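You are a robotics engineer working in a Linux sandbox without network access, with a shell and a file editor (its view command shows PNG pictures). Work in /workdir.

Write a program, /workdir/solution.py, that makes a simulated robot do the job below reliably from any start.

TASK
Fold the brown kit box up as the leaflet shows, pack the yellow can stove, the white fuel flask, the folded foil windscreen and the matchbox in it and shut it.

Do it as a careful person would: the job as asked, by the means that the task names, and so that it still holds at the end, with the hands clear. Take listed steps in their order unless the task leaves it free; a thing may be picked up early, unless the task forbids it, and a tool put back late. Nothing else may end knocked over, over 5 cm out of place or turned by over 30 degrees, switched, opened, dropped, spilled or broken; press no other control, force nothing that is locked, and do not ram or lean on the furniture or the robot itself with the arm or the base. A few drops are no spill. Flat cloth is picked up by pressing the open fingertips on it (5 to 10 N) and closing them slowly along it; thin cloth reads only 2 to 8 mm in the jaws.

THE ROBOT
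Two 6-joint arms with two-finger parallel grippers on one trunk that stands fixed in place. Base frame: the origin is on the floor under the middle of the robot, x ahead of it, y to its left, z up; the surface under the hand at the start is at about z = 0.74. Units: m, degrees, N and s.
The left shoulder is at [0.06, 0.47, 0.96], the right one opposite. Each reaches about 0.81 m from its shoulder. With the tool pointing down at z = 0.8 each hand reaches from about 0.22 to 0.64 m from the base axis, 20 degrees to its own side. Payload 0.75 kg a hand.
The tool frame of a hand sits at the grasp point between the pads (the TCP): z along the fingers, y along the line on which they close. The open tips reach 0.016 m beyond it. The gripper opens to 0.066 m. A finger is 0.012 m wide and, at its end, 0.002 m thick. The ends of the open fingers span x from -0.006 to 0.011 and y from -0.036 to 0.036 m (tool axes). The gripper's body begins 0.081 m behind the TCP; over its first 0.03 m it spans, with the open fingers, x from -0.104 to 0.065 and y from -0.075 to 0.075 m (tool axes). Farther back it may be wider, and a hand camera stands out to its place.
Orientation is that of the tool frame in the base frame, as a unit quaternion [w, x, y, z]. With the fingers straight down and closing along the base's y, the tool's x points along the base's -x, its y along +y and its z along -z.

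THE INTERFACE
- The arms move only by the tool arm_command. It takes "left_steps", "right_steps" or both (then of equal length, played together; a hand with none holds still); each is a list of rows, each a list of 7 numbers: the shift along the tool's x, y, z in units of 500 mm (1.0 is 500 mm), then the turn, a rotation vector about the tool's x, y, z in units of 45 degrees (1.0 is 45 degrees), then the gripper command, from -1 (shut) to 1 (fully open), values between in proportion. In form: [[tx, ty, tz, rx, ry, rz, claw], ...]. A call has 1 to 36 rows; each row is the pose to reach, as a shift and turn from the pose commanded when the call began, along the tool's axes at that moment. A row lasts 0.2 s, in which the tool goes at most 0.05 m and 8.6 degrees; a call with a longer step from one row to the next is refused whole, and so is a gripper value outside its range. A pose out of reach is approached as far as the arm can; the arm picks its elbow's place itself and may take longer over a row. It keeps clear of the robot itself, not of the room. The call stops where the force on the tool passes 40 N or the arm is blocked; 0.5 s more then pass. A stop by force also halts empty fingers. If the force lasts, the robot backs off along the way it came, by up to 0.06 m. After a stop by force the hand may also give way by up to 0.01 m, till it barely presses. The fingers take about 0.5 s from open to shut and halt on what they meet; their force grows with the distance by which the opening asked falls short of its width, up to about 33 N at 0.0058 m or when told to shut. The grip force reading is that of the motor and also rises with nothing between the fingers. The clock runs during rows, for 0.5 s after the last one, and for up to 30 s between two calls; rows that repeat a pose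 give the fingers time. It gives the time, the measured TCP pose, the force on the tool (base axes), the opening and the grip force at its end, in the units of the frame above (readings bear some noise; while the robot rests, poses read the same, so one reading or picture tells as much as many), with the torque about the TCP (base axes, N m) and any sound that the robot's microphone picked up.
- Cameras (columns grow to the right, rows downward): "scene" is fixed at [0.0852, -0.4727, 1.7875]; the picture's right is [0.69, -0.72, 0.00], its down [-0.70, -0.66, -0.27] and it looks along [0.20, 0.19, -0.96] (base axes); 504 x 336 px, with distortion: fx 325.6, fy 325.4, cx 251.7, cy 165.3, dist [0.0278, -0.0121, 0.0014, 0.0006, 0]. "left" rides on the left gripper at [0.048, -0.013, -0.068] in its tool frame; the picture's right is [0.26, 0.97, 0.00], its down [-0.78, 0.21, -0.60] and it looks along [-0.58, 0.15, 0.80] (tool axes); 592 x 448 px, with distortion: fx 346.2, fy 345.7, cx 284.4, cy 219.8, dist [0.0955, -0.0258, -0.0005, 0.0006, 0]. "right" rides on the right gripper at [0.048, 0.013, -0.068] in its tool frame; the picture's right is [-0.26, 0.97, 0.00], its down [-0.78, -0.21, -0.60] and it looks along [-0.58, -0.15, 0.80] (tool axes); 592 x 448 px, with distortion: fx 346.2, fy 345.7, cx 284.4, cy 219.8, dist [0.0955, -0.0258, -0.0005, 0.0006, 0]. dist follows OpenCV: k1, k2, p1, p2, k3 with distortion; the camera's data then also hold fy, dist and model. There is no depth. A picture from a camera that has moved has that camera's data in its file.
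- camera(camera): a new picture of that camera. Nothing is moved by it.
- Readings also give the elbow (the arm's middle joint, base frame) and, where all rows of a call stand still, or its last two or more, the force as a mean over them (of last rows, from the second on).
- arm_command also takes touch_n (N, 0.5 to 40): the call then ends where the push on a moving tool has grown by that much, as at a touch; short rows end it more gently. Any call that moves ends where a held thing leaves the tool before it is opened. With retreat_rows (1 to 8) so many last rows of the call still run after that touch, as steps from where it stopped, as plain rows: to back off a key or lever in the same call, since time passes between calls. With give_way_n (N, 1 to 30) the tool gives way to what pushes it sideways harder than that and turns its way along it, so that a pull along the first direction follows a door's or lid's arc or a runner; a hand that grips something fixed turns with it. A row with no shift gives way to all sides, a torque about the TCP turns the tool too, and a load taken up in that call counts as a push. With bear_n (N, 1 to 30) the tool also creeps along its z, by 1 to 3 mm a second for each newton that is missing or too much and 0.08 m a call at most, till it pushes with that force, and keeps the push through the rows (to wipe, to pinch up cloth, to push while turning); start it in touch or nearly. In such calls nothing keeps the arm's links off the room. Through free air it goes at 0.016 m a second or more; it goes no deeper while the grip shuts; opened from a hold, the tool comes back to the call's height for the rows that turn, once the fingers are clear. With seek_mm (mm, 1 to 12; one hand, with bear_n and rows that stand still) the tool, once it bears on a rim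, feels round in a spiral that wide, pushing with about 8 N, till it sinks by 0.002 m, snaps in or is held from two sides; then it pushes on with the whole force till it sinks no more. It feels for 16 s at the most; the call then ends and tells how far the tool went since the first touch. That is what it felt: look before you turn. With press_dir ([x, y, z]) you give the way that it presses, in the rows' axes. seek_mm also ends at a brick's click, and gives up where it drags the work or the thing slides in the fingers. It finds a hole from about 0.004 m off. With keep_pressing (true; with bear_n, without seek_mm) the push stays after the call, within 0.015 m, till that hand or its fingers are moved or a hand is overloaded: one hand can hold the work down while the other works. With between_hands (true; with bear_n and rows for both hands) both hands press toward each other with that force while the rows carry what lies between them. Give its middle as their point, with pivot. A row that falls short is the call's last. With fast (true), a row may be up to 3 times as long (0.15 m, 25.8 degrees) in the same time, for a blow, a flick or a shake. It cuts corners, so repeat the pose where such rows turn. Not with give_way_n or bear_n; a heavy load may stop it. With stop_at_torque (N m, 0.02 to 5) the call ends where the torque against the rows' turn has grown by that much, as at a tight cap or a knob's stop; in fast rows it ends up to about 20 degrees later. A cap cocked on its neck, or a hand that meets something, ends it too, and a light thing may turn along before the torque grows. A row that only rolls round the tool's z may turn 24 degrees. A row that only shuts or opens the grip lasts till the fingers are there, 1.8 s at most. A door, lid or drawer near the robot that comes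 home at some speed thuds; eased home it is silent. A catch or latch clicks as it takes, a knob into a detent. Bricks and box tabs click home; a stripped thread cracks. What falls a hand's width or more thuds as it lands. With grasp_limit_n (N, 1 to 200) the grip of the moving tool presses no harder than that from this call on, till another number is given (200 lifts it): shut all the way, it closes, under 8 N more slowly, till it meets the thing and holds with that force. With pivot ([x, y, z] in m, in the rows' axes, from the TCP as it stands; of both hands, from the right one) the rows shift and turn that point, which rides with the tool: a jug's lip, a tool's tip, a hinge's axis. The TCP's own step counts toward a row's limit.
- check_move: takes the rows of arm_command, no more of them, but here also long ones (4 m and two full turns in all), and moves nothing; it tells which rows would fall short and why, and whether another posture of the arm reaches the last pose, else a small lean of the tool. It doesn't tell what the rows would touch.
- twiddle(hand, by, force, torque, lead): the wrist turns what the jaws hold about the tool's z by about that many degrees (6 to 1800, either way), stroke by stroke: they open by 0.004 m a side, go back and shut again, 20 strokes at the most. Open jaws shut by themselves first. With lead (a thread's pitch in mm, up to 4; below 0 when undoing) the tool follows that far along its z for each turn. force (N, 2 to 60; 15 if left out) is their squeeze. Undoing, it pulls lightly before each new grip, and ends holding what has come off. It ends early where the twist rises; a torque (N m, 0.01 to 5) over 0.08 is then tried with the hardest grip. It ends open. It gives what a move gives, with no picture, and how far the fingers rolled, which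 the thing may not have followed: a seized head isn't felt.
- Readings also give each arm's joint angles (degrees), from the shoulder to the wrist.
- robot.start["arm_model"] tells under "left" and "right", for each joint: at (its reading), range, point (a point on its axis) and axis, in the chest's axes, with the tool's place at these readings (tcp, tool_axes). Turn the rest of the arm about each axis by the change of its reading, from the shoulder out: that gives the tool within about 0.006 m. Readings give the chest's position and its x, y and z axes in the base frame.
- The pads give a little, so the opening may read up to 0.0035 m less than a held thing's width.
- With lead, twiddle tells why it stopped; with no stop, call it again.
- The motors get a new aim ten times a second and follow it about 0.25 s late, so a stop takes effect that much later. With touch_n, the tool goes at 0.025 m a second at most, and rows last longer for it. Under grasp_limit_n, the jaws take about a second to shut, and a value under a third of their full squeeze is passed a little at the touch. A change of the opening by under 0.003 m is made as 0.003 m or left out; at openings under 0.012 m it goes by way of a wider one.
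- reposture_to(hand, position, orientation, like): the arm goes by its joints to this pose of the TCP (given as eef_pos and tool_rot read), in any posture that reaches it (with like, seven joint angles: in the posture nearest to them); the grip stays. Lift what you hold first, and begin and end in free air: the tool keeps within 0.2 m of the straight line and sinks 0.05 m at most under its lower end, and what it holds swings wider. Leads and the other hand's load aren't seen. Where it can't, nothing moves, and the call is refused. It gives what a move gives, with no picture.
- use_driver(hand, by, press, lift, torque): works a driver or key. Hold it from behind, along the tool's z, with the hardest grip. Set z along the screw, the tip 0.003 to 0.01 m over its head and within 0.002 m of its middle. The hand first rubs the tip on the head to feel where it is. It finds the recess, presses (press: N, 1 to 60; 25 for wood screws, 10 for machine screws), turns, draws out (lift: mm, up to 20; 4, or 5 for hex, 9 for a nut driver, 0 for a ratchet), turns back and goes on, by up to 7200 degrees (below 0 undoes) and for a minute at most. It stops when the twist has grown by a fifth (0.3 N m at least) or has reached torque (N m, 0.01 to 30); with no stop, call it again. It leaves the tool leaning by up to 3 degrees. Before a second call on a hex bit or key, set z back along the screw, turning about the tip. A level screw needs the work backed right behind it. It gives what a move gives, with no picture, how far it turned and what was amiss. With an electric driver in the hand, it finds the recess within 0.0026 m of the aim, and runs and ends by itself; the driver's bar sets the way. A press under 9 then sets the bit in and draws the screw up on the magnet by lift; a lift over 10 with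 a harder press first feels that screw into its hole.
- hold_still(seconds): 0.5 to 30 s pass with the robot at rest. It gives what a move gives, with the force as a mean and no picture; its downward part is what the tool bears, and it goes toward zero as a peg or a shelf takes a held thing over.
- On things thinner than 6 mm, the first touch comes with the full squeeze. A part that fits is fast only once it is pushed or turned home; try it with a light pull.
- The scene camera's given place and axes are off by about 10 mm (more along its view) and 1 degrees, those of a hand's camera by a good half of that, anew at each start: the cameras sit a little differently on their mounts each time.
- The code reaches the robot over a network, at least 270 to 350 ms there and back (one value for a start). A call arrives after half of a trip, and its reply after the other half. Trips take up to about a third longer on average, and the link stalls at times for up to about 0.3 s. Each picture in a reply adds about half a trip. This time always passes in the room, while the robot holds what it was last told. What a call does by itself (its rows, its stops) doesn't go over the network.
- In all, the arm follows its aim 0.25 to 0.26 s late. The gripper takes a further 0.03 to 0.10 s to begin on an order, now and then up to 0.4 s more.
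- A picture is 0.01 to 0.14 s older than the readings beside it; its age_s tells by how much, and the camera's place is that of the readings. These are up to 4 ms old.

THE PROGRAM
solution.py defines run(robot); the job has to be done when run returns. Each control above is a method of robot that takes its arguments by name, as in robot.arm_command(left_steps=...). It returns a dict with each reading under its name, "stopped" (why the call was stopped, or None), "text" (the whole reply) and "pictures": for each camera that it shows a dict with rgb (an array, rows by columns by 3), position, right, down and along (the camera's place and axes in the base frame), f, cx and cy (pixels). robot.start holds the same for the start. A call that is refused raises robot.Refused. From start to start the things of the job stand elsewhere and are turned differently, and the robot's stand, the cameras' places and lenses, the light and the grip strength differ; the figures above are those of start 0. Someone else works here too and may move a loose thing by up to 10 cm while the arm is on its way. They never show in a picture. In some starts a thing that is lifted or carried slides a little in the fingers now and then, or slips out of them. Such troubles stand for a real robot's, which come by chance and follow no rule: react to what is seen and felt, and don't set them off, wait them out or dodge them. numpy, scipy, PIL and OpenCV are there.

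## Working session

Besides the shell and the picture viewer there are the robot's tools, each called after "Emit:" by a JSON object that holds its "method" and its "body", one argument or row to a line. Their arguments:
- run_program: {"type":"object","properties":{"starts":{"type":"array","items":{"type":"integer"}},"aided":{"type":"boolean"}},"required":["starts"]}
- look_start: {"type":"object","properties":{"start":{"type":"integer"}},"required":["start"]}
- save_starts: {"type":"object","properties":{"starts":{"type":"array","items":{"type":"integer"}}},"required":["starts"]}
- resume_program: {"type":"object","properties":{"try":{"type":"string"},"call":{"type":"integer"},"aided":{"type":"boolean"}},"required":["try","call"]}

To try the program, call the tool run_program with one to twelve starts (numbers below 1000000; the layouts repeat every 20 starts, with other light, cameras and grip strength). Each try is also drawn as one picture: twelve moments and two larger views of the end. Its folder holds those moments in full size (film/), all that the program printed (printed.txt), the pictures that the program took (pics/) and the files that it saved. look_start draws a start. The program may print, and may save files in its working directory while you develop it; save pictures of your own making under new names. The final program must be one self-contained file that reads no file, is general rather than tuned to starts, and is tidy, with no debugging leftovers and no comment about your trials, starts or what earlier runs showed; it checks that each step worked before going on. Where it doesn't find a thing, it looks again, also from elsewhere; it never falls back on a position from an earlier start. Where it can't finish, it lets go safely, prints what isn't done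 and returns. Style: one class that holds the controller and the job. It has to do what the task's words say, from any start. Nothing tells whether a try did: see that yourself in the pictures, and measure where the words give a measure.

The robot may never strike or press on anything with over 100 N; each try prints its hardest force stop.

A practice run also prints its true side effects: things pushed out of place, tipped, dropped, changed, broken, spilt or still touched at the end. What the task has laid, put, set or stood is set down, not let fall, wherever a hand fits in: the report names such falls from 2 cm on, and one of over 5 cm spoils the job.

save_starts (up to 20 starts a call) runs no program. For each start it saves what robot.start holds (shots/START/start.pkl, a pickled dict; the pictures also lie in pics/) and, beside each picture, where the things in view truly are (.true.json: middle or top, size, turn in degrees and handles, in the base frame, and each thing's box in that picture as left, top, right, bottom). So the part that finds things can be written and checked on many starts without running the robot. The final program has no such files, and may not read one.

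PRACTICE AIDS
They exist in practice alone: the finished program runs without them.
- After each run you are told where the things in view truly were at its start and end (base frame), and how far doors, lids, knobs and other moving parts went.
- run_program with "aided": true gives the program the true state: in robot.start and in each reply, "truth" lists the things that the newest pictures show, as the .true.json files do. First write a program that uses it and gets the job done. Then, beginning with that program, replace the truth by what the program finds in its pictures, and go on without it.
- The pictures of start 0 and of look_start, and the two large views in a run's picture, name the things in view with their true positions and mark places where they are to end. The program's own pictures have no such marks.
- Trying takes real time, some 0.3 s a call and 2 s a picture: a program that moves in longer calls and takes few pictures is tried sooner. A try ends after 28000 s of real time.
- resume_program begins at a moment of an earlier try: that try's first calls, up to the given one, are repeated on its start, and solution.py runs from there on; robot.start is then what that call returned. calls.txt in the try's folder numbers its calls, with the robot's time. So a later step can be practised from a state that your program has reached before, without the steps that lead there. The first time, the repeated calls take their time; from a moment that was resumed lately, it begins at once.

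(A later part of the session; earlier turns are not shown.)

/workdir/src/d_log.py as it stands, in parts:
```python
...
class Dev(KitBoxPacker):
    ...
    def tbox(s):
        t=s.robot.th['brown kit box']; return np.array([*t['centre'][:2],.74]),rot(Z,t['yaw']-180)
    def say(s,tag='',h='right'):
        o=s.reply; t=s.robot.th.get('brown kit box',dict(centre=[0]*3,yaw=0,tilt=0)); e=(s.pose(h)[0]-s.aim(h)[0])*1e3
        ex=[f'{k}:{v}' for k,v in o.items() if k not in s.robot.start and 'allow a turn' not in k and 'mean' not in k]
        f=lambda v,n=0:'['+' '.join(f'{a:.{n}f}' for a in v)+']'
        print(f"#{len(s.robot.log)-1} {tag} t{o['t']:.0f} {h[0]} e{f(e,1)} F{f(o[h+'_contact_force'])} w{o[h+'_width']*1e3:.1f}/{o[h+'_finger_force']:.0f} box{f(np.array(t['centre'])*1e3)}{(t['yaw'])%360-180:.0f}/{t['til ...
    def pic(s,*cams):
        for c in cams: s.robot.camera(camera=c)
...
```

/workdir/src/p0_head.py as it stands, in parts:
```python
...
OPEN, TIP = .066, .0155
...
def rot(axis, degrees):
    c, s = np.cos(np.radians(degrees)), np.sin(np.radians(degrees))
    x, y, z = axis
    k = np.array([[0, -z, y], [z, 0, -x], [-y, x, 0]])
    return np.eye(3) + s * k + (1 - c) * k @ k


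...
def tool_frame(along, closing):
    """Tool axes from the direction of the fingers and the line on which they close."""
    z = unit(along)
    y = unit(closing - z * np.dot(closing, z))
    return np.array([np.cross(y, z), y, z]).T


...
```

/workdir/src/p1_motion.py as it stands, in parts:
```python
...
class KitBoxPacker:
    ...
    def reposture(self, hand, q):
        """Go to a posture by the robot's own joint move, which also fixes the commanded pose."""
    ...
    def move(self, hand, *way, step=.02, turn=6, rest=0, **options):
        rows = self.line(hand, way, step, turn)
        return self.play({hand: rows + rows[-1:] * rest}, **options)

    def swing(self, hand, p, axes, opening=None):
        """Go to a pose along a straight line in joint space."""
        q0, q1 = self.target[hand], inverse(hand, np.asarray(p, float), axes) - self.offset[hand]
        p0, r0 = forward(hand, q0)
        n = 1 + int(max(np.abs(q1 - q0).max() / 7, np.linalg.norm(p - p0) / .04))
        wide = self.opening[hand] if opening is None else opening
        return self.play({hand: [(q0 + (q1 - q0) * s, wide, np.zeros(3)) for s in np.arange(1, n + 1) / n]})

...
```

```bash
cd /workdir && cat src/p0_head.py src/p1_motion.py src/d_log.py && cat mk.sh last.sh
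```

```text
"""Fold a roll-end mailer box, pack four goods in it and shut it."""
import cv2
import numpy as np
from scipy.ndimage import gaussian_filter1d
from scipy.spatial.transform import Rotation

# ---- arms: waist, shoulder, elbow, forearm roll, wrist pitch, tool roll (degrees)
HANDS = ('left', 'right')
SHOULDER = {'left': np.array([.06, .47, .96]), 'right': np.array([.06, -.47, .96])}
MIRROR = {'left': np.array([-1, 1, 1, -1, 1, -1]), 'right': np.ones(6)}
UPPER, FORE, HAND = np.hypot(.06, .3), .3, .1998
BEND = np.degrees(np.arctan2(.06, .3))
Q_LOW = np.array([-170, -95, 24, -168, -100, -168])
Q_HIGH = np.array([170, 67, 172, 168, 122, 168])
FRICTION = np.array([.2, .52, .5, .14, .15, .3])     # how far each joint trails its command
STIFFNESS = np.array([1.4, 4.5, 4., .4, .8, .3])     # N m per degree
OPEN, TIP = .066, .0155
DOWN = np.diag([-1., 1., -1.])
X, Y, Z = np.eye(3)


def rot(axis, degrees):
    c, s = np.cos(np.radians(degrees)), np.sin(np.radians(degrees))
    x, y, z = axis
    k = np.array([[0, -z, y], [z, 0, -x], [-y, x, 0]])
    return np.eye(3) + s * k + (1 - c) * k @ k


def from_rotvec(v):
    return Rotation.from_rotvec(v).as_matrix()


def to_rotvec(m):
    return Rotation.from_matrix(m).as_rotvec()


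def unit(v):
    return np.asarray(v, float) / np.linalg.norm(v)


def tool_frame(along, closing):
    """Tool axes from the direction of the fingers and the line on which they close."""
    z = unit(along)
    y = unit(closing - z * np.dot(closing, z))
    return np.array([np.cross(y, z), y, z]).T


def links(hand, q):
    """Tool pose, and a point and the axis of each joint."""
    a = rot(Z, q[0])
    elbow = SHOULDER[hand] + a @ rot(Y, q[1]) @ [.06, 0, .3]
    b = a @ rot(Y, q[1] + q[2] - 90)
    wrist = elbow + b[:, 0] * FORE
    c = b @ rot(X, q[3]) @ rot(Y, q[4])
    axes = c @ rot(X, q[5]) @ rot(Y, 90)
    return (wrist + axes[:, 2] * HAND, axes,
            np.array([SHOULDER[hand], SHOULDER[hand], elbow, wrist, wrist, wrist]),
            np.array([a[:, 2], a[:, 1], a[:, 1], b[:, 0], c[:, 1], c[:, 0]]))


def forward(hand, q):
    return links(hand, q)[:2]


def inverse(hand, p, axes, near=None):
    """Joint angles for a tool pose; a pose beyond reach shows as a straight elbow."""
    w = p - axes[:, 2] * HAND - SHOULDER[hand]
    d = np.clip(np.linalg.norm(w), .02, UPPER + FORE - 1e-5)
    waist = np.degrees(np.arctan2(w[1], w[0]))
    inner = np.degrees(np.arccos((UPPER ** 2 + FORE ** 2 - d * d) / (2 * UPPER * FORE)))
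    lift = np.degrees(np.arccos((UPPER ** 2 + d * d - FORE ** 2) / (2 * UPPER * d)))
    shoulder = 90 - np.degrees(np.arctan2(w[2], np.hypot(w[0], w[1]))) - lift - BEND
    elbow = 180 - inner + BEND
    m = (rot(Z, waist) @ rot(Y, shoulder + elbow - 90)).T @ axes @ rot(Y, -90)
    wrist = np.degrees([np.arctan2(m[1, 0], -m[2, 0]), np.arccos(np.clip(m[0, 0], -1, 1)),
                        np.arctan2(m[0, 1], m[0, 2])])
    if near is not None:
        both = np.array([wrist, wrist * [1, -1, 1] + [180, 0, 180]])
        both = (both - near[3:] + 180) % 360 - 180 + near[3:]
        wrist = both[np.abs(both - near[3:]).sum(1).argmin()]
    return np.array([waist, shoulder, elbow, *wrist])


def joint_margin(q):
    return np.minimum(q - Q_LOW, Q_HIGH - q).min(-1)


def gravity_sag(hand, q):
    """How far the joints hang below their command."""
    _, axes, points, joint_axes = links(hand, q)
    masses = [((points[1] + points[2]) / 2, .8, 1), ((points[2] + points[3]) / 2, .9, 2),
              (points[3] + axes[:, 2] * .09, .9, 5)]
    torque = np.array([sum(joint_axes[j] @ np.cross(c - points[j], -9.8 * m * Z)
                           for c, m, last in masses if j <= last) for j in range(6)])
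    return torque * [0, .08, .15, .7, .25, 0]


class Trouble(Exception):
    """A step did not work."""


class KitBoxPacker:
    def __init__(self, robot):
        self.robot = robot
        self.reply = robot.start
        self.offset = {h: np.zeros(6) for h in HANDS}    # true joint angles less their readings
        self.command, self.target, self.lag, self.trim, self.push, self.opening = {}, {}, {}, {}, {}, {}
        for hand in HANDS:
            self.resync(hand)
            self.opening[hand] = OPEN

    # ------------------------------------------------------------------ motion
    def read_pose(self, hand):
        w, x, y, z = self.reply[hand + '_tool_rot']
        return np.array(self.reply[hand + '_eef_pos']), Rotation.from_quat([x, y, z, w]).as_matrix()

    def read_joints(self, hand):
        coarse = np.delete(self.reply[hand + '_joint angles'], 2) * MIRROR[hand]
        return inverse(hand, self.read_pose(hand)[0], forward(hand, coarse)[1], coarse)

    def pose(self, hand):
        """Where the tool truly is."""
        return forward(hand, self.read_joints(hand) + self.offset[hand])

    def aim(self, hand):
        """Where the tool was last sent."""
        return forward(hand, self.target[hand] + self.offset[hand])

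    def resync(self, hand):
        self.command[hand] = self.read_pose(hand)
        self.target[hand] = self.read_joints(hand)
        self.lag[hand], self.trim[hand], self.push[hand] = np.zeros(6), np.zeros(6), np.zeros(3)

    def reposture(self, hand, q):
        """Go to a posture by the robot's own joint move, which also fixes the commanded pose."""
        p, axes = forward(hand, q)
        x, y, z, w = Rotation.from_matrix(axes).as_quat()
        self.reply = self.robot.reposture_to(hand=hand, position=list(p), orientation=[w, x, y, z],
                                             like=list(np.insert(q * MIRROR[hand], 2, 0)))
        self.resync(hand)
        self.command[hand] = p, axes

    def line(self, hand, way, step, turn):
        """Rows (joints, opening, push) through the poses of way; None keeps a value."""
        (p0, r0), q = self.aim(hand), self.target[hand] + self.offset[hand]
        opening, push0, rows = self.opening[hand], self.push[hand], []
        for point in way:
            p, r, wide, push = (*point, None, None, None)[:4]
            p, r = p0 if p is None else np.asarray(p, float), r0 if r is None else r
            opening = opening if wide is None else wide
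            push = push0 if push is None else np.asarray(push, float)
            v = to_rotvec(r0.T @ r)
            n = int(max(np.linalg.norm(p - p0) / step, np.degrees(np.linalg.norm(v)) / turn,
                        np.linalg.norm(push - push0) / 4)) + 1
            for s in np.arange(1, n + 1) / n:
                q = inverse(hand, p0 + s * (p - p0), r0 @ from_rotvec(s * v), q)
                rows.append((q - self.offset[hand], opening, push0 + s * (push - push0)))
            p0, r0, push0 = p, r, push
        return rows

    def commanded(self, hand, q, push):
        """The pose to command so that the joints come to rest at q and the tips push as asked."""
        self.lag[hand] = np.clip(self.lag[hand] + 4 * (q - self.target[hand]), -FRICTION, FRICTION)
        self.target[hand], self.push[hand] = q, push
        p, axes, points, joint_axes = links(hand, q)
        torque = (joint_axes * np.cross(p + axes[:, 2] * TIP - points, push)).sum(1)
        return forward(hand, q + self.lag[hand] + self.trim[hand] - gravity_sag(hand, q) + torque / STIFFNESS)

    def play(self, rows, **options):
        """Send rows (a list for each hand); returns why the robot stopped early, or None."""
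        count = max(map(len, rows.values()))
        queue = {}
        for hand, own in rows.items():
            if min(joint_margin(q) for q, _, _ in own) < -4:
                raise Trouble(f'a move is beyond the reach of the {hand} arm')
            own = own + own[-1:] * (count - len(own))
            queue[hand] = [(*self.commanded(hand, q, push), wide) for q, wide, push in own]
        queue = self.subdivide(queue)
        while next(iter(queue.values())):
            steps, last = {}, {}
            for hand, poses in queue.items():
                p0, r0 = self.command[hand]
                steps[hand] = [[*(r0.T @ (p - p0) / .5), *np.degrees(to_rotvec(r0.T @ r)) / 45,
                                float(np.clip(2 * wide / OPEN - 1, -1, 1))] for p, r, wide in poses[:36]]
            n = min(next((i for i, row in enumerate(own) if np.linalg.norm(row[3:6]) > 3.6), 36)
                    for own in steps.values())
            self.reply = self.robot.arm_command(**{h + '_steps': own[:n] for h, own in steps.items()}, **options)
            for hand, poses in queue.items():
                *self.command[hand], self.opening[hand] = poses[:n][-1]
                del poses[:n]
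            short = next((f'{key}: {self.reply[key]}' for key in self.reply if 'out of reach' in key), None)
            if self.reply['stopped'] or short:
                for hand in queue:
                    self.resync(hand)
                return self.reply['stopped'] or short
        return None

    def subdivide(self, queue):
        """Split the rows that are longer than the robot takes."""
        out = {hand: [] for hand in queue}
        before = {hand: self.command[hand] for hand in queue}
        for row in zip(*queue.values()):
            steps = {hand: (p - before[hand][0], to_rotvec(before[hand][1].T @ r), wide)
                     for hand, (p, r, wide) in zip(queue, row)}
            n = 1 + int(max(max(np.linalg.norm(d) / .048, np.linalg.norm(v) / .146) for d, v, _ in steps.values()))
            for hand, (d, v, wide) in steps.items():
                p0, r0 = before[hand]
                out[hand] += [(p0 + d * s, r0 @ from_rotvec(v * s), wide) for s in np.arange(1, n + 1) / n]
                before[hand] = out[hand][-1][:2]
        return out

    def move(self, hand, *way, step=.02, turn=6, rest=0, **options):
        rows = self.line(hand, way, step, turn)
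        return self.play({hand: rows + rows[-1:] * rest}, **options)

    def swing(self, hand, p, axes, opening=None):
        """Go to a pose along a straight line in joint space."""
        q0, q1 = self.target[hand], inverse(hand, np.asarray(p, float), axes) - self.offset[hand]
        p0, r0 = forward(hand, q0)
        n = 1 + int(max(np.abs(q1 - q0).max() / 7, np.linalg.norm(p - p0) / .04))
        wide = self.opening[hand] if opening is None else opening
        return self.play({hand: [(q0 + (q1 - q0) * s, wide, np.zeros(3)) for s in np.arange(1, n + 1) / n]})

    def settle(self, hand, tolerance=.001, tries=3):
        """In free air, work off what the tool is left off its aim by the joints' friction."""
        for _ in range(tries):
            miss = self.target[hand] - self.read_joints(hand)
            if np.linalg.norm(self.aim(hand)[0] - self.pose(hand)[0]) < tolerance:
                break
            off = np.abs(miss) > .04
            turned = off & (miss * self.lag[hand] < 0)
            self.trim[hand] += np.where(off & ~turned, miss, 0)
            self.lag[hand] = np.where(off, np.sign(miss) * FRICTION, self.lag[hand])
            self.move(hand, (None,), rest=1)

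import pickle
SHORT={'front wall':'F','wall top':'T','inner wall':'I','right side':'SR','left side':'SL','right front ear':'eRF','left front ear':'eLF','right back ear':'eRB','left back ear':'eLB','back wall':'B','lid':'L','left lid wing':'wL','right lid wing':'wR','lid flap':'fl'}
class Spy:
    def __init__(s,robot):
        s.r=robot; s.start=robot.start; s.Refused=robot.Refused; s.log=[dict(robot.start,call='start',n=0)]; s.th={}; s.out=open('out.txt','w'); s.note(robot.start); s.owner=None
    def note(s,o):
        s.last=o
        for t in o.get('truth') or []: s.th[t['name']]=t
    def __getattr__(s,name):
        f=getattr(s.r,name)
        def g(**k):
            o=f(**k); s.note(o); s.log.append(dict(o,call=name,n=len(s.log),args={a:b for a,b in k.items() if not a.endswith('steps')},snap=s.owner.snap() if s.owner else None)); return o
        return g
    def angles(s):
        return ' '.join(f"{SHORT[t['name'][14:]]}={t['now']:.0f}" for t in sorted(s.last.get('truth') or [],key=lambda t:list(SHORT).index(t['name'][14:]) if t['name'][14:] in SHORT else 0) if 'now' in t and t['name'][14:] in SHORT and abs(t['now'])>.9)
class Dev(KitBoxPacker):
    def snap(s): return dict(target=dict(s.target),command=dict(s.command),offset=dict(s.offset))
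    def tbox(s):
        t=s.robot.th['brown kit box']; return np.array([*t['centre'][:2],.74]),rot(Z,t['yaw']-180)
    def say(s,tag='',h='right'):
        o=s.reply; t=s.robot.th.get('brown kit box',dict(centre=[0]*3,yaw=0,tilt=0)); e=(s.pose(h)[0]-s.aim(h)[0])*1e3
        ex=[f'{k}:{v}' for k,v in o.items() if k not in s.robot.start and 'allow a turn' not in k and 'mean' not in k]
        f=lambda v,n=0:'['+' '.join(f'{a:.{n}f}' for a in v)+']'
        print(f"#{len(s.robot.log)-1} {tag} t{o['t']:.0f} {h[0]} e{f(e,1)} F{f(o[h+'_contact_force'])} w{o[h+'_width']*1e3:.1f}/{o[h+'_finger_force']:.0f} box{f(np.array(t['centre'])*1e3)}{(t['yaw'])%360-180:.0f}/{t['tilt']}",s.robot.angles(),o['stopped'] or '',*ex,file=s.robot.out,flush=True)
    def pic(s,*cams):
        for c in cams: s.robot.camera(camera=c)
def run(robot):
    spy=Spy(robot); c=Dev(spy); spy.owner=c
    try: job(c)
    finally: pickle.dump(spy.log,open('log.pkl','wb'))
#!/bin/bash
cd /workdir; cat src/p[0-8]*.py src/d_log.py $1 > solution.py; python3 -c "import ast;ast.parse(open('solution.py').read())"
#!/bin/bash
cd /workdir; n=$(ls runs | tail -1 | cut -c1-3); for d in runs/${n}_*; do echo == $d; cat $d/out.txt; done
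```

```bash
cd /workdir && ls -la . runs v && cat e3.py && cat dev.py show.py t_track.py
```

```text
.:
total 104
drwxr-xr-x  8 agent agent  4096 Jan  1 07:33 .
drwxr-xr-x 22 root  root   4096 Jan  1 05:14 ..
-rw-r--r--  1 agent agent  1409 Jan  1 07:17 dev.py
-rw-r--r--  1 agent agent   899 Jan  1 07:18 e1.py
-rw-r--r--  1 agent agent  1355 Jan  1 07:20 e2.py
-rw-r--r--  1 agent agent  1791 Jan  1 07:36 e3.py
-rwxr-xr-x  1 agent agent   119 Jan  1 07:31 last.sh
-rwxr-xr-x  1 agent agent   137 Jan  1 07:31 mk.sh
drwxr-xr-x  2 agent agent  4096 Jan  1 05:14 pics
drwxr-xr-x 11 agent agent  4096 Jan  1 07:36 runs
drwxr-xr-x 22 agent agent  4096 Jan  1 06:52 shots
-rw-r--r--  1 agent agent   671 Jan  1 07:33 show.py
-rw-r--r--  1 agent agent 15012 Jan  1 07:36 solution.py
drwxr-xr-x  2 agent agent  4096 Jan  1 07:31 src
drwxr-xr-x  3 agent agent  4096 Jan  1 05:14 start0
-rw-r--r--  1 agent agent  1758 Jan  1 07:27 t2.py
-rw-r--r--  1 agent agent  1400 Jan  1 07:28 t3.py
-rw-r--r--  1 agent agent  4105 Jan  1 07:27 t_track.py
drwxr-xr-x  2 agent agent  4096 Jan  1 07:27 v
-rw-r--r--  1 agent agent  1591 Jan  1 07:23 x_kin.py
-rw-r--r--  1 agent agent  3075 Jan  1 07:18 x_lib.py

runs:
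total 44
drwxr-xr-x 11 agent agent 4096 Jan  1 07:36 .
drwxr-xr-x  8 agent agent 4096 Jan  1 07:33 ..
drwxr-xr-x  4 agent agent 4096 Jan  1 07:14 002_start17
drwxr-xr-x  4 agent agent 4096 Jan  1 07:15 003_start17
drwxr-xr-x  4 agent agent 4096 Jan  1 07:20 004_start6
drwxr-xr-x  4 agent agent 4096 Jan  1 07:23 005_start12
drwxr-xr-x  4 agent agent 4096 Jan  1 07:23 005_start17
drwxr-xr-x  4 agent agent 4096 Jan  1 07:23 005_start6
drwxr-xr-x  4 agent agent 4096 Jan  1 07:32 006_start17
drwxr-xr-x  4 agent agent 4096 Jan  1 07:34 007_start17
drwxr-xr-x  4 agent agent 4096 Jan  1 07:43 008_start17

v:
total 11860
drwxr-xr-x 2 agent agent    4096 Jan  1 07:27 .
drwxr-xr-x 8 agent agent    4096 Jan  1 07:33 ..
-rw-r--r-- 1 agent agent  505708 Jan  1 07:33 a.png
-rw-r--r-- 1 agent agent 2168346 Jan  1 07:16 b.png
-rw-r--r-- 1 agent agent   59757 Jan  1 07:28 cal.pkl
-rw-r--r-- 1 agent agent 2050956 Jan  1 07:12 sc0.png
-rw-r--r-- 1 agent agent 1848728 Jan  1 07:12 sc12.png
-rw-r--r-- 1 agent agent 1808315 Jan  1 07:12 sc16.png
-rw-r--r-- 1 agent agent 1918723 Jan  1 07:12 sc4.png
-rw-r--r-- 1 agent agent 1757859 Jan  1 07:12 sc8.png
def job(c):
    c.offset['right']=np.array([1.66,0.04,-0.31,-3.89,0.5,1.74])
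    c.reposture('right',c.target['right']+[-50,0,0,0,0,-50]); c.pic('scene')
    o,B=c.tbox(); W=lambda x,y,z:o+B@[x,y,z]; h='right'
    def ip(x,z,th,w,side=-1,y=0):
        R=B@rot(Y,-side*th)@tool_frame(-Z,X)
        return W(side*x,y,z)-R@[0,-side*w/2,TIP],R
    def arc(x,z,a,b,w): return [ip(x,z,t,w) for t in np.linspace(a,b,int(abs(b-a)/5)+2)]
    z=.006
    c.swing(h,*ip(.089,.08,0,.066))
    c.move(h,ip(.089,.012,-3,.066),step=.01); c.pic('right')
    c.move(h,(*ip(.089,z,-3,.066),None,[0,0,-10])); c.say('push')
    c.move(h,(*ip(.089,z,-3,.058),0),grasp_limit_n=10,rest=3); c.say('close')
    c.move(h,*arc(.089,z,-3,50,.058)); c.say('s1')
    c.move(h,(*ip(.089,.012,50,.066),.066,[0,0,0]),rest=2); c.say('open')
    c.move(h,*arc(.089,.012,50,0,.066)); c.say('back'); c.pic('right'); o,B=c.tbox()
    c.move(h,(*ip(.089,z,0,.066),None,[0,0,-10])); c.say('push')
    for w in(.055,.05,.045,.04,.03,.02,.01,0):
        c.move(h,(*ip(.093,z,0,w),w),rest=1); c.say(f'w{w}')
    c.pic('right')
    def release(th,tag):
        c.move(h,(*ip(.085,.015,th,.05),.05,[0,0,0]),rest=2);
        if th: c.move(h,*arc(.08,.015,th,0,.05))
        c.say(tag)
    release(0,'rel')
    c.robot.hold_still(seconds=10); c.reply=c.robot.last; c.say('wait10')
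    for th,wait in((0,0),(0,20),(0,0),(15,0),(25,0),(35,0)):
        o,B=c.tbox()
        c.move(h,(*ip(.093,.008,0,0),0),rest=3)
        if th: c.move(h,*arc(.093,.008,0,th,0))
        c.say(f'pinch{th}')
        if wait: c.reply=c.robot.hold_still(seconds=wait); c.say('held')
        release(th,'rel')
    c.robot.hold_still(seconds=20); c.reply=c.robot.last; c.say('wait20')
    c.move(h,(*ip(.08,.12,0,.066),.066)); c.pic('right','scene'); c.say('end')
import numpy as np, cv2, pickle, json
from PIL import Image
from scipy.spatial.transform import Rotation as Rot
def Rz(a): return Rot.from_euler('z',a,degrees=True).as_matrix()
def proj(pic,P,R=None,p=None):
    if R is None: R=np.array([pic['right'],pic['down'],pic['along']]).T; p=np.array(pic['position'])
    c=(P-p)@R; x=c[...,0]/c[...,2]; y=c[...,1]/c[...,2]
    k1,k2,p1,p2,k3=pic['dist']; r2=x*x+y*y; d=1+k1*r2+k2*r2*r2
    u=pic['f']*(x*d+2*p1*x*y+p2*(r2+2*x*x))+pic['cx']; v=pic['fy']*(y*d+p1*(r2+2*y*y)+2*p2*x*y)+pic['cy']
    bad=(c[...,2]<.01)|(r2>1.6)
    return np.stack([np.where(bad,-1e4,u),np.where(bad,-1e4,v)],-1)
def ortho(pic,c,yaw,xr=(-.2,.2),yr=(-.42,.26),res=.0005,z=.743,R=None,p=None):
    ys=np.arange(yr[1],yr[0],-res); xs=np.arange(xr[1],xr[0],-res)
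    Y,X=np.meshgrid(ys,xs); P=np.stack([X,Y,0*X],-1)@Rz(yaw).T+[c[0],c[1],z]
    uv=proj(pic,P,R,p).astype(np.float32)
    return cv2.remap(pic['rgb'],uv[...,0],uv[...,1],cv2.INTER_CUBIC)
def grid(ims,n):
    h=max(i.shape[0] for i in ims); w=max(i.shape[1] for i in ims)
    out=np.zeros((h*((len(ims)+n-1)//n),w*n,3),np.uint8)
    for k,i in enumerate(ims): out[k//n*h:k//n*h+i.shape[0],k%n*w:k%n*w+i.shape[1]]=i[...,:3]
    return out
def save(im,name='v/a.png',scale=1):
    if scale!=1: im=cv2.resize(im,None,fx=scale,fy=scale,interpolation=cv2.INTER_AREA if scale<1 else cv2.INTER_CUBIC)
    Image.fromarray(im).save(name)
import sys,glob
from dev import *
def load(run=None):
    d=sorted(glob.glob('runs/*'))[-1] if run is None else sorted(glob.glob(f'runs/{run}*'))[0]
    return pickle.load(open(d+'/log.pkl','rb'))
if __name__=='__main__':
    a=sys.argv[1:]; L=load(None if a[0]=='-' else a[0]); sc=float(a[1]); n=int(a[2]); sel=[int(i) for i in a[3:]]
    ims=[]
    for o in L[1:]:
        for c,p in (o.get('pictures') or {}).items():
            if sel and o['n'] not in sel: continue
            im=(p['rgb'][::-1,::-1] if c!='scene' else cv2.resize(p['rgb'],(592,395))).copy(); cv2.putText(im,f"{o['n']}{c[0]}",(5,30),0,1,(0,255,0),2); ims.append(im)
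    save(grid(ims,n),scale=sc)
import numpy as np, cv2
from scipy.spatial.transform import Rotation as Rot
from scipy.ndimage import gaussian_filter1d
from dev import proj,Rz
Z=.743
def mir(P): return [(-x,y) for x,y in P][::-1]
arc=[(.093,-.155),(.106,-.1615),(.118,-.173),(.128,-.188),(.1345,-.204)]
half=[(0,.206),(.036,.206),None,(.039,.2088),(.067,.2088),None,(.071,.206),(.0895,.206),(.0925,.156),None,(.1,.1512),(.136,.1512),(.147,.131),(.147,.0935),None,(.149,.0935),(.149,-.0935),None,(.147,-.0935),(.147,-.131),(.136,-.1512),(.1,-.1512),None,*arc,(.1345,-.3095),(.092,-.327),None,(.086,-.333),(.0755,-.3775),(0,-.3775)]
E=[]
for a,b in zip(half,half[1:]):
    if a and b: E+=[(a,b,'o'),((-b[0],b[1]),(-a[0],a[1]),'o')]
for s in(1,-1):
    E+=[((s*.0965,-.093),(s*.0965,.093),'c'),((s*.1,.0935),(s*.148,.0935),'c'),((s*.1,-.0935),(s*.148,-.0935),'c'),((s*.092,-.155),(s*.092,-.33),'c')]
for y,w in((.0965,.035),(-.0965,.093),(-.1495,.09),(-.332,.088)): E.append(((-w,y),(w,y),'c'))
for s in(1,-1): E+=[((s*.0985,.096),(s*.0985,.148),'c'),((s*.0985,-.096),(s*.0985,-.148),'c'),((s*.036,.09),(s*.071,.09),'c')]
def samples(step=.004):
    P=[];T=[];K=[];I=[]
    for i,(a,b,k) in enumerate(E):
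        a,b=np.array(a),np.array(b); L=np.linalg.norm(b-a); n=int(L/step+.3)
        for j in range(n): P.append([*(a+(b-a)*(j+.5)/n),0]); T.append([*(b-a)/L,0]); K.append(k); I.append(i)
    return np.array(P),np.array(T),np.array(K),np.array(I)
def campose(pic): return np.array([pic['right'],pic['down'],pic['along']]).T,np.array(pic['position'])
def orth(R): u,s,v=np.linalg.svd(R); return u@v
def track(pic,c,yaw,rng,sig=(.008,.008,.006,.035,.035,.035),passes=((60,2.5),(14,1.2),(6,1))):
    R,p=campose(pic); R=orth(R); P,T,K,I=samples(); B=Rz(yaw); P=P@B.T+[c[0],c[1],Z]; T=T@B.T
    rgb=pic['rgb'].astype(np.float32); lum=np.log(rgb@np.float32([.2,.5,.3])+8)
    bl=cv2.GaussianBlur(rgb,(0,0),1.5); ok=((bl[...,0]-bl[...,2])>.25*bl[...,0])&(bl[...,0]>bl[...,1])&(bl[...,0]>70)
    ok=cv2.erode(ok.astype(np.uint8),np.ones((7,7),np.uint8),borderValue=0).astype(np.float32)
    piv=p+R@[0,0,.09]; sig=np.array(sig)
    def cam(x): D=Rot.from_rotvec(x[3:]).as_matrix(); return D@R,piv+D@(p-piv)+x[:3]
    x=np.zeros(6)
    for W,sm in passes:
        uv=proj(pic,P,*cam(x)); t=proj(pic,P+T*1e-3,*cam(x))-uv; sc=np.linalg.norm(t,axis=1); 
        v=(uv[:,0]>-W/2)&(uv[:,0]<lum.shape[1]+W/2)&(uv[:,1]>-W/2)&(uv[:,1]<lum.shape[0]+W/2)&(sc>0)&(sc<20)
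        uv,t,k=uv[v],t[v]/sc[v,None],K[v]; n=np.c_[t[:,1],-t[:,0]]
        J=np.stack([((proj(pic,P[v],*cam(x+np.eye(6)[j]*1e-5))-uv)*n).sum(1)/1e-5 for j in range(6)],1)
        d=np.arange(-W-8,W+9); g=(uv[:,None,None]+d[None,:,None,None]*n[:,None,None]+np.arange(-4,5)[None,None,:,None]*t[:,None,None]).astype(np.float32).reshape(len(uv),-1,2)
        pr=cv2.remap(lum,g[...,0],g[...,1],cv2.INTER_LINEAR).reshape(len(uv),len(d),-1).mean(2)
        m=cv2.remap(ok,g[...,0],g[...,1],cv2.INTER_NEAREST).reshape(len(uv),len(d),-1).min(2)
        st=gaussian_filter1d(pr,1.3,axis=1,order=1)-gaussian_filter1d(pr,5,axis=1,order=1); va=gaussian_filter1d(pr,2.5,axis=1,order=2)
        m2=cv2.erode(m,np.ones((1,9),np.uint8))
        S=np.where((k=='o')[:,None],np.tanh(st/.015),np.tanh(va/.003)*.7).clip(0)**2*m2; S=np.where(m2>0,S,S[m2>0].mean()*2)
        def score(X,S):
            dd=((X-x)@J.T+W+8).clip(0,len(d)-1.001); i=dd.astype(int); f=dd-i; r=np.arange(len(S))
            return (S[r,i]*(1-f)+S[r,i+1]*f).sum(1)*.5-.5*((X/sig)**2).sum(1)
        Hs=np.diag(sig**-2.); X=x[None]
        for s in np.geomspace(W/2.5,.5,10):
            Ss=gaussian_filter1d(S,max(s/3,.3),axis=1); Lc=np.linalg.cholesky(np.linalg.inv(Hs+J.T@J/len(J)*6/s**2))
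            X=np.vstack([X,X[rng.integers(len(X),size=1500)]+rng.normal(size=(1500,6))@Lc.T]); sc=score(X,Ss); X=X[np.argsort(-sc)[:30 if s>3 else 8]]
        best=sc.max(); x0=x; x=X[0]
    dd=(x-x0)@J.T; idx=np.round(dd+W+8).astype(int).clip(0,len(d)-1); hit=S[np.arange(len(S)),idx]; seen=m2[np.arange(len(S)),idx]>0
    return x,cam(x),best,(hit[seen]>.3).mean(),seen.sum(),np.sqrt(np.diag(np.linalg.inv(Hs+J[seen].T@J[seen]/10)))
```

```bash
cd /workdir && ls pics start0/pics runs/008_start17 runs/008_start17/* | head -70; cat runs/008_start17/out.txt; cat runs/007_start17/out.txt
```

```text
runs/008_start17/calls.txt
runs/008_start17/film.png
runs/008_start17/log.pkl
runs/008_start17/out.txt
runs/008_start17/printed.txt
runs/008_start17/solution.py

pics:

runs/008_start17:
calls.txt
film
film.png
log.pkl
out.txt
pics
printed.txt
solution.py

runs/008_start17/film:
00_0s.png
01_7s.png
02_13s.png
03_24s.png
04_29s.png
05_49s.png
06_55s.png
07_83s.png
08_88s.png
09_101s.png
10_126s.png
11_130s.png

runs/008_start17/pics:
000_left.json
000_left.png
000_right.json
000_right.png
000_scene.json
000_scene.png
002_scene.json
002_scene.png
006_right.json
006_right.png
014_right.json
014_right.png
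027_right.json
027_right.png
059_right.json
059_right.png
060_scene.json
060_scene.png

start0/pics:
000_left.json
000_left.png
000_right.json
000_right.png
000_scene.json
000_scene.png
#6 push t12 r e[-4.8 -2.8 -1.1] F[-4 -4 25] w66.0/0 box[409 -329 741]1/0  
#7 close t13 r e[-4.1 -2.6 -1.0] F[-11 -5 18] w55.2/9 box[408 -329 741]1/0  
#8 s1 t16 r e[-1.4 -1.9 -5.5] F[-8 -2 12] w42.1/0 box[411 -328 741]1/0 SR=20 
#9 open t18 r e[-2.9 -0.4 -3.4] F[5 1 -7] w66.0/0 box[414 -328 743]0/1 SR=20 
#10 back t22 r e[-1.6 -0.6 -1.2] F[6 2 -6] w66.0/0 box[415 -329 742]0/0 SR=20 
#12 push t24 r e[-4.1 -1.6 -1.3] F[-11 -5 19] w64.9/0 box[415 -329 741]0/0 SR=20 
#13 w0.055 t25 r e[-1.2 -1.4 -1.3] F[-6 -4 16] w55.9/0 box[415 -329 741]0/0 SR=20 
#14 w0.05 t27 r e[-1.9 -1.3 -1.2] F[-4 -2 15] w51.5/8 box[415 -329 741]0/0 SR=20 
#15 w0.045 t28 r e[-4.3 -1.3 -1.3] F[-10 -4 18] w51.5/8 box[415 -329 741]0/0 SR=20 
#16 w0.04 t29 r e[-6.6 -1.3 -1.1] F[-14 -4 21] w51.5/8 box[415 -329 741]0/0 SR=20 
#17 w0.03 t31 r e[-7.1 -0.1 -1.1] F[-12 -3 22] w49.7/8 box[420 -327 741]0/0 SR=21 
#18 w0.02 t33 r e[-7.1 0.5 -1.0] F[-15 -3 24] w48.1/9 box[426 -326 741]1/0 SR=21 
#19 w0.01 t35 r e[-6.2 1.0 -1.2] F[-11 -2 20] w47.6/10 box[432 -325 741]1/0 SR=21 
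#20 w0 t36 r e[-6.7 1.4 -1.4] F[-14 -2 21] w47.4/9 box[436 -324 741]1/0 SR=22 
#22 rel t38 r e[-1.8 -2.4 -1.4] F[6 1 -6] w50.4/0 box[435 -326 742]1/0 SR=21 
#23 wait10 t49 r e[-2.8 -2.4 -1.0] F[4 1 -5] w50.4/0 box[435 -326 742]1/0 SR=21 
#24 pinch0 t51 r e[0.9 0.8 1.1] F[-4 -0 10] w36.3/7 box[471 -325 741]1/0 SR=21 
#25 rel t53 r e[-1.6 -2.5 -2.2] F[7 1 -5] w49.9/0 box[468 -325 742]1/0 SR=19 
#26 pinch0 t55 r e[-1.3 2.3 0.7] F[-8 -1 9] w37.5/9 box[502 -322 742]1/0 SR=18 
#27 held t76 r e[-0.0 2.2 0.8] F[-5 0 9] w37.3/10 box[503 -322 741]1/0 SR=18 
#28 rel t77 r e[-1.8 -1.7 -2.6] F[7 2 -5] w50.4/0 box[501 -323 742]2/0 SR=17 
#29 pinch0 t79 r e[-1.9 1.7 0.8] F[-9 -2 7] w36.6/9 box[536 -325 742]0/0 SR=16 
#30 rel t81 r e[-2.1 -1.6 -3.1] F[7 2 -4] w49.7/0 box[532 -325 742]0/0 SR=15 
#32 pinch15 t85 r e[3.0 3.3 8.5] F[-11 -2 16] w36.1/10 box[570 -326 741]-2/0 SR=29 
#34 rel t88 r e[-2.0 -2.1 -3.5] F[9 1 -6] w50.1/0 box[556 -327 742]-1/0 SR=15 
#36 pinch25 t92 r e[4.8 2.4 13.2] F[-11 -4 20] w37.0/8 box[593 -329 741]-4/0 SR=39 
#38 rel t96 r e[-2.2 -1.5 -4.8] F[8 2 -6] w49.9/0 box[576 -329 742]-2/0 SR=15 
#40 pinch35 t101 r e[8.9 2.0 19.0] F[-7 -4 22] w34.7/8 box[615 -331 741]-5/0 SR=48 
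#42 rel t105 r e[-1.8 -0.9 -5.4] F[9 2 -5] w49.7/0 box[594 -330 742]-3/0 SR=16 
#43 wait20 t126 r e[-2.9 -0.5 -3.4] F[4 -0 -3] w49.7/0 box[594 -330 742]-3/0 SR=16 
#46 end t128 r e[0.8 -0.4 -5.0] F[2 -1 -4] w65.8/0 box[594 -330 742]-3/0 SR=16 
#1 repo t2 r e[0.0 0.0 0.0] F[0 0 2] w66.0/0 box[409 -329 741]1/0  
#3 above t7 r e[-1.3 -0.5 -1.6] F[6 3 -3] w66.0/0 box[409 -329 741]1/0  
#4 low t10 r e[-2.7 -1.8 -1.6] F[1 -1 4] w66.0/0 box[409 -329 741]1/0  
#6 push t12 r e[-4.5 -2.8 0.8] F[0 -3 31] w66.0/0 box[409 -329 742]1/0  
#7 close t13 r e[-3.9 -2.5 1.0] F[-16 -8 27] w54.5/10 box[409 -329 741]1/0  
#9 th5 t15 r e[-3.7 -2.3 0.6] F[-13 -8 28] w54.3/8 box[409 -328 741]1/0 SR=8 
#10 th12 t16 r e[-3.7 -2.4 0.4] F[-14 -6 26] w54.1/7 box[409 -328 741]1/0 SR=16 
#11 th20 t18 r e[-3.1 -2.5 0.6] F[-12 -6 25] w53.6/8 box[409 -328 741]1/0 SR=24 
#12 th28 t19 r e[-2.7 -2.6 0.6] F[-13 -5 25] w53.1/9 box[409 -328 741]1/0 SR=33 
#13 th35 t21 r e[-2.6 -2.5 0.2] F[-12 -5 24] w52.7/8 box[409 -328 741]1/0 SR=39 
#16 open t28 r e[-4.4 -2.4 3.4] F[-11 -4 30] w61.9/0 box[411 -327 741]2/0 SR=16 
#17 up t30 r e[1.0 -0.5 -2.6] F[0 0 -6] w65.8/0 box[414 -327 742]1/0 SR=16 
```

View /workdir/start0/pics/000_scene.png

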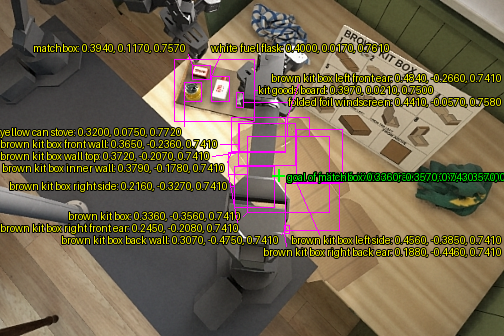

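```bash
cd /workdir && cat > e4.py <<'E'
def job(c):
    c.offset['right']=np.array([1.66,0.04,-0.31,-3.89,0.5,1.74])
    c.reposture('right',c.target['right']+[-50,0,0,0,0,-50]); c.pic('scene')
    h='right'
    class Hg:
        def __init__(s,side=-1,y=0):
            o,B=c.tbox(); s.H=o+B@[side*.0965,y,.0015]; s.n=B@X*side; s.a=np.cross(s.n,Z); s.R0=B@tool_frame(-Z,X)
        def tip(s,d,z,phi,off):   # a point 'off' outward of the tool axis at the tips goes to (d,z) from the hinge
            Q=rot(s.a,phi); R=Q@s.R0
            return s.H+s.n*d+Z*z-Q@(s.n*off-Z*TIP),R
        def face(s,th,r):
            return s.tip(r*np.cos(np.radians(th)),r*np.sin(np.radians(th)),th-90,0)
    g=Hg()
    def arc(f,a,b): return [f(t) for t in np.linspace(a,b,int(abs(b-a)/5)+2)]
    c.swing(h,*g.tip(-.0075,.08,0,-.033))
    c.move(h,g.tip(-.0075,.010,-3,-.033),step=.01)
    c.move(h,(*g.tip(-.0075,.003,-3,-.033),None,[0,0,-10])); c.say('push')
    c.move(h,(*g.tip(-.0075,.003,-3,-.029),0),grasp_limit_n=10,rest=3); c.say('close')
    c.move(h,*arc(lambda t:g.tip(-.0075,.003,t,-.029),-3,40)); c.say('s1')
    c.move(h,(*g.tip(-.0075,.012,40,-.033),.066,[0,0,0]),rest=2); c.say('open')
    c.move(h,g.tip(-.0075,.05,20,-.033),g.tip(.07,.05,-20,.015)); c.say('back'); g=Hg()
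    c.move(h,(*g.tip(.06,.02,-42,.015),.03),g.tip(.055,.003,-42,.015)); c.say('low'); c.pic('right','scene')
    c.move(h,g.tip(.033,.003,-42,.015),step=.005); c.say('under'); c.pic('right')
    c.move(h,(*g.face(48,.028),0),grasp_limit_n=200,rest=3); c.say('grip'); c.pic('right','scene')
    for th,wait in((60,0),(75,0),(90,0),(90,15),(105,0),(120,0),(120,0),(132,0)):
        if c.opening[h]>0:
            now=c.robot.th['brown kit box right side']['now']; g=Hg(); t0=min(max(now,48),90)
            c.move(h,g.face(t0,.028)); c.move(h,(None,None,0),rest=3); c.say('regrip')
        else: t0=48
        c.move(h,*arc(lambda t:g.face(t,.026),t0,th),rest=1); c.say(f'fold{th}')
        if wait: c.reply=c.robot.hold_still(seconds=wait); c.say('held')
        t1=max(48,th-35)
        c.move(h,*arc(lambda t:g.face(t,.028),th,t1)[:3])
        c.move(h,(*g.face(t1,.028),.045),rest=3); c.say('rel')
    c.pic('right','scene')
    c.move(h,(*g.face(90,.12),.066)); c.reply=c.robot.hold_still(seconds=20); c.pic('right','scene'); c.say('end')
E
./mk.sh e4.py
```

```text
(no output)
```

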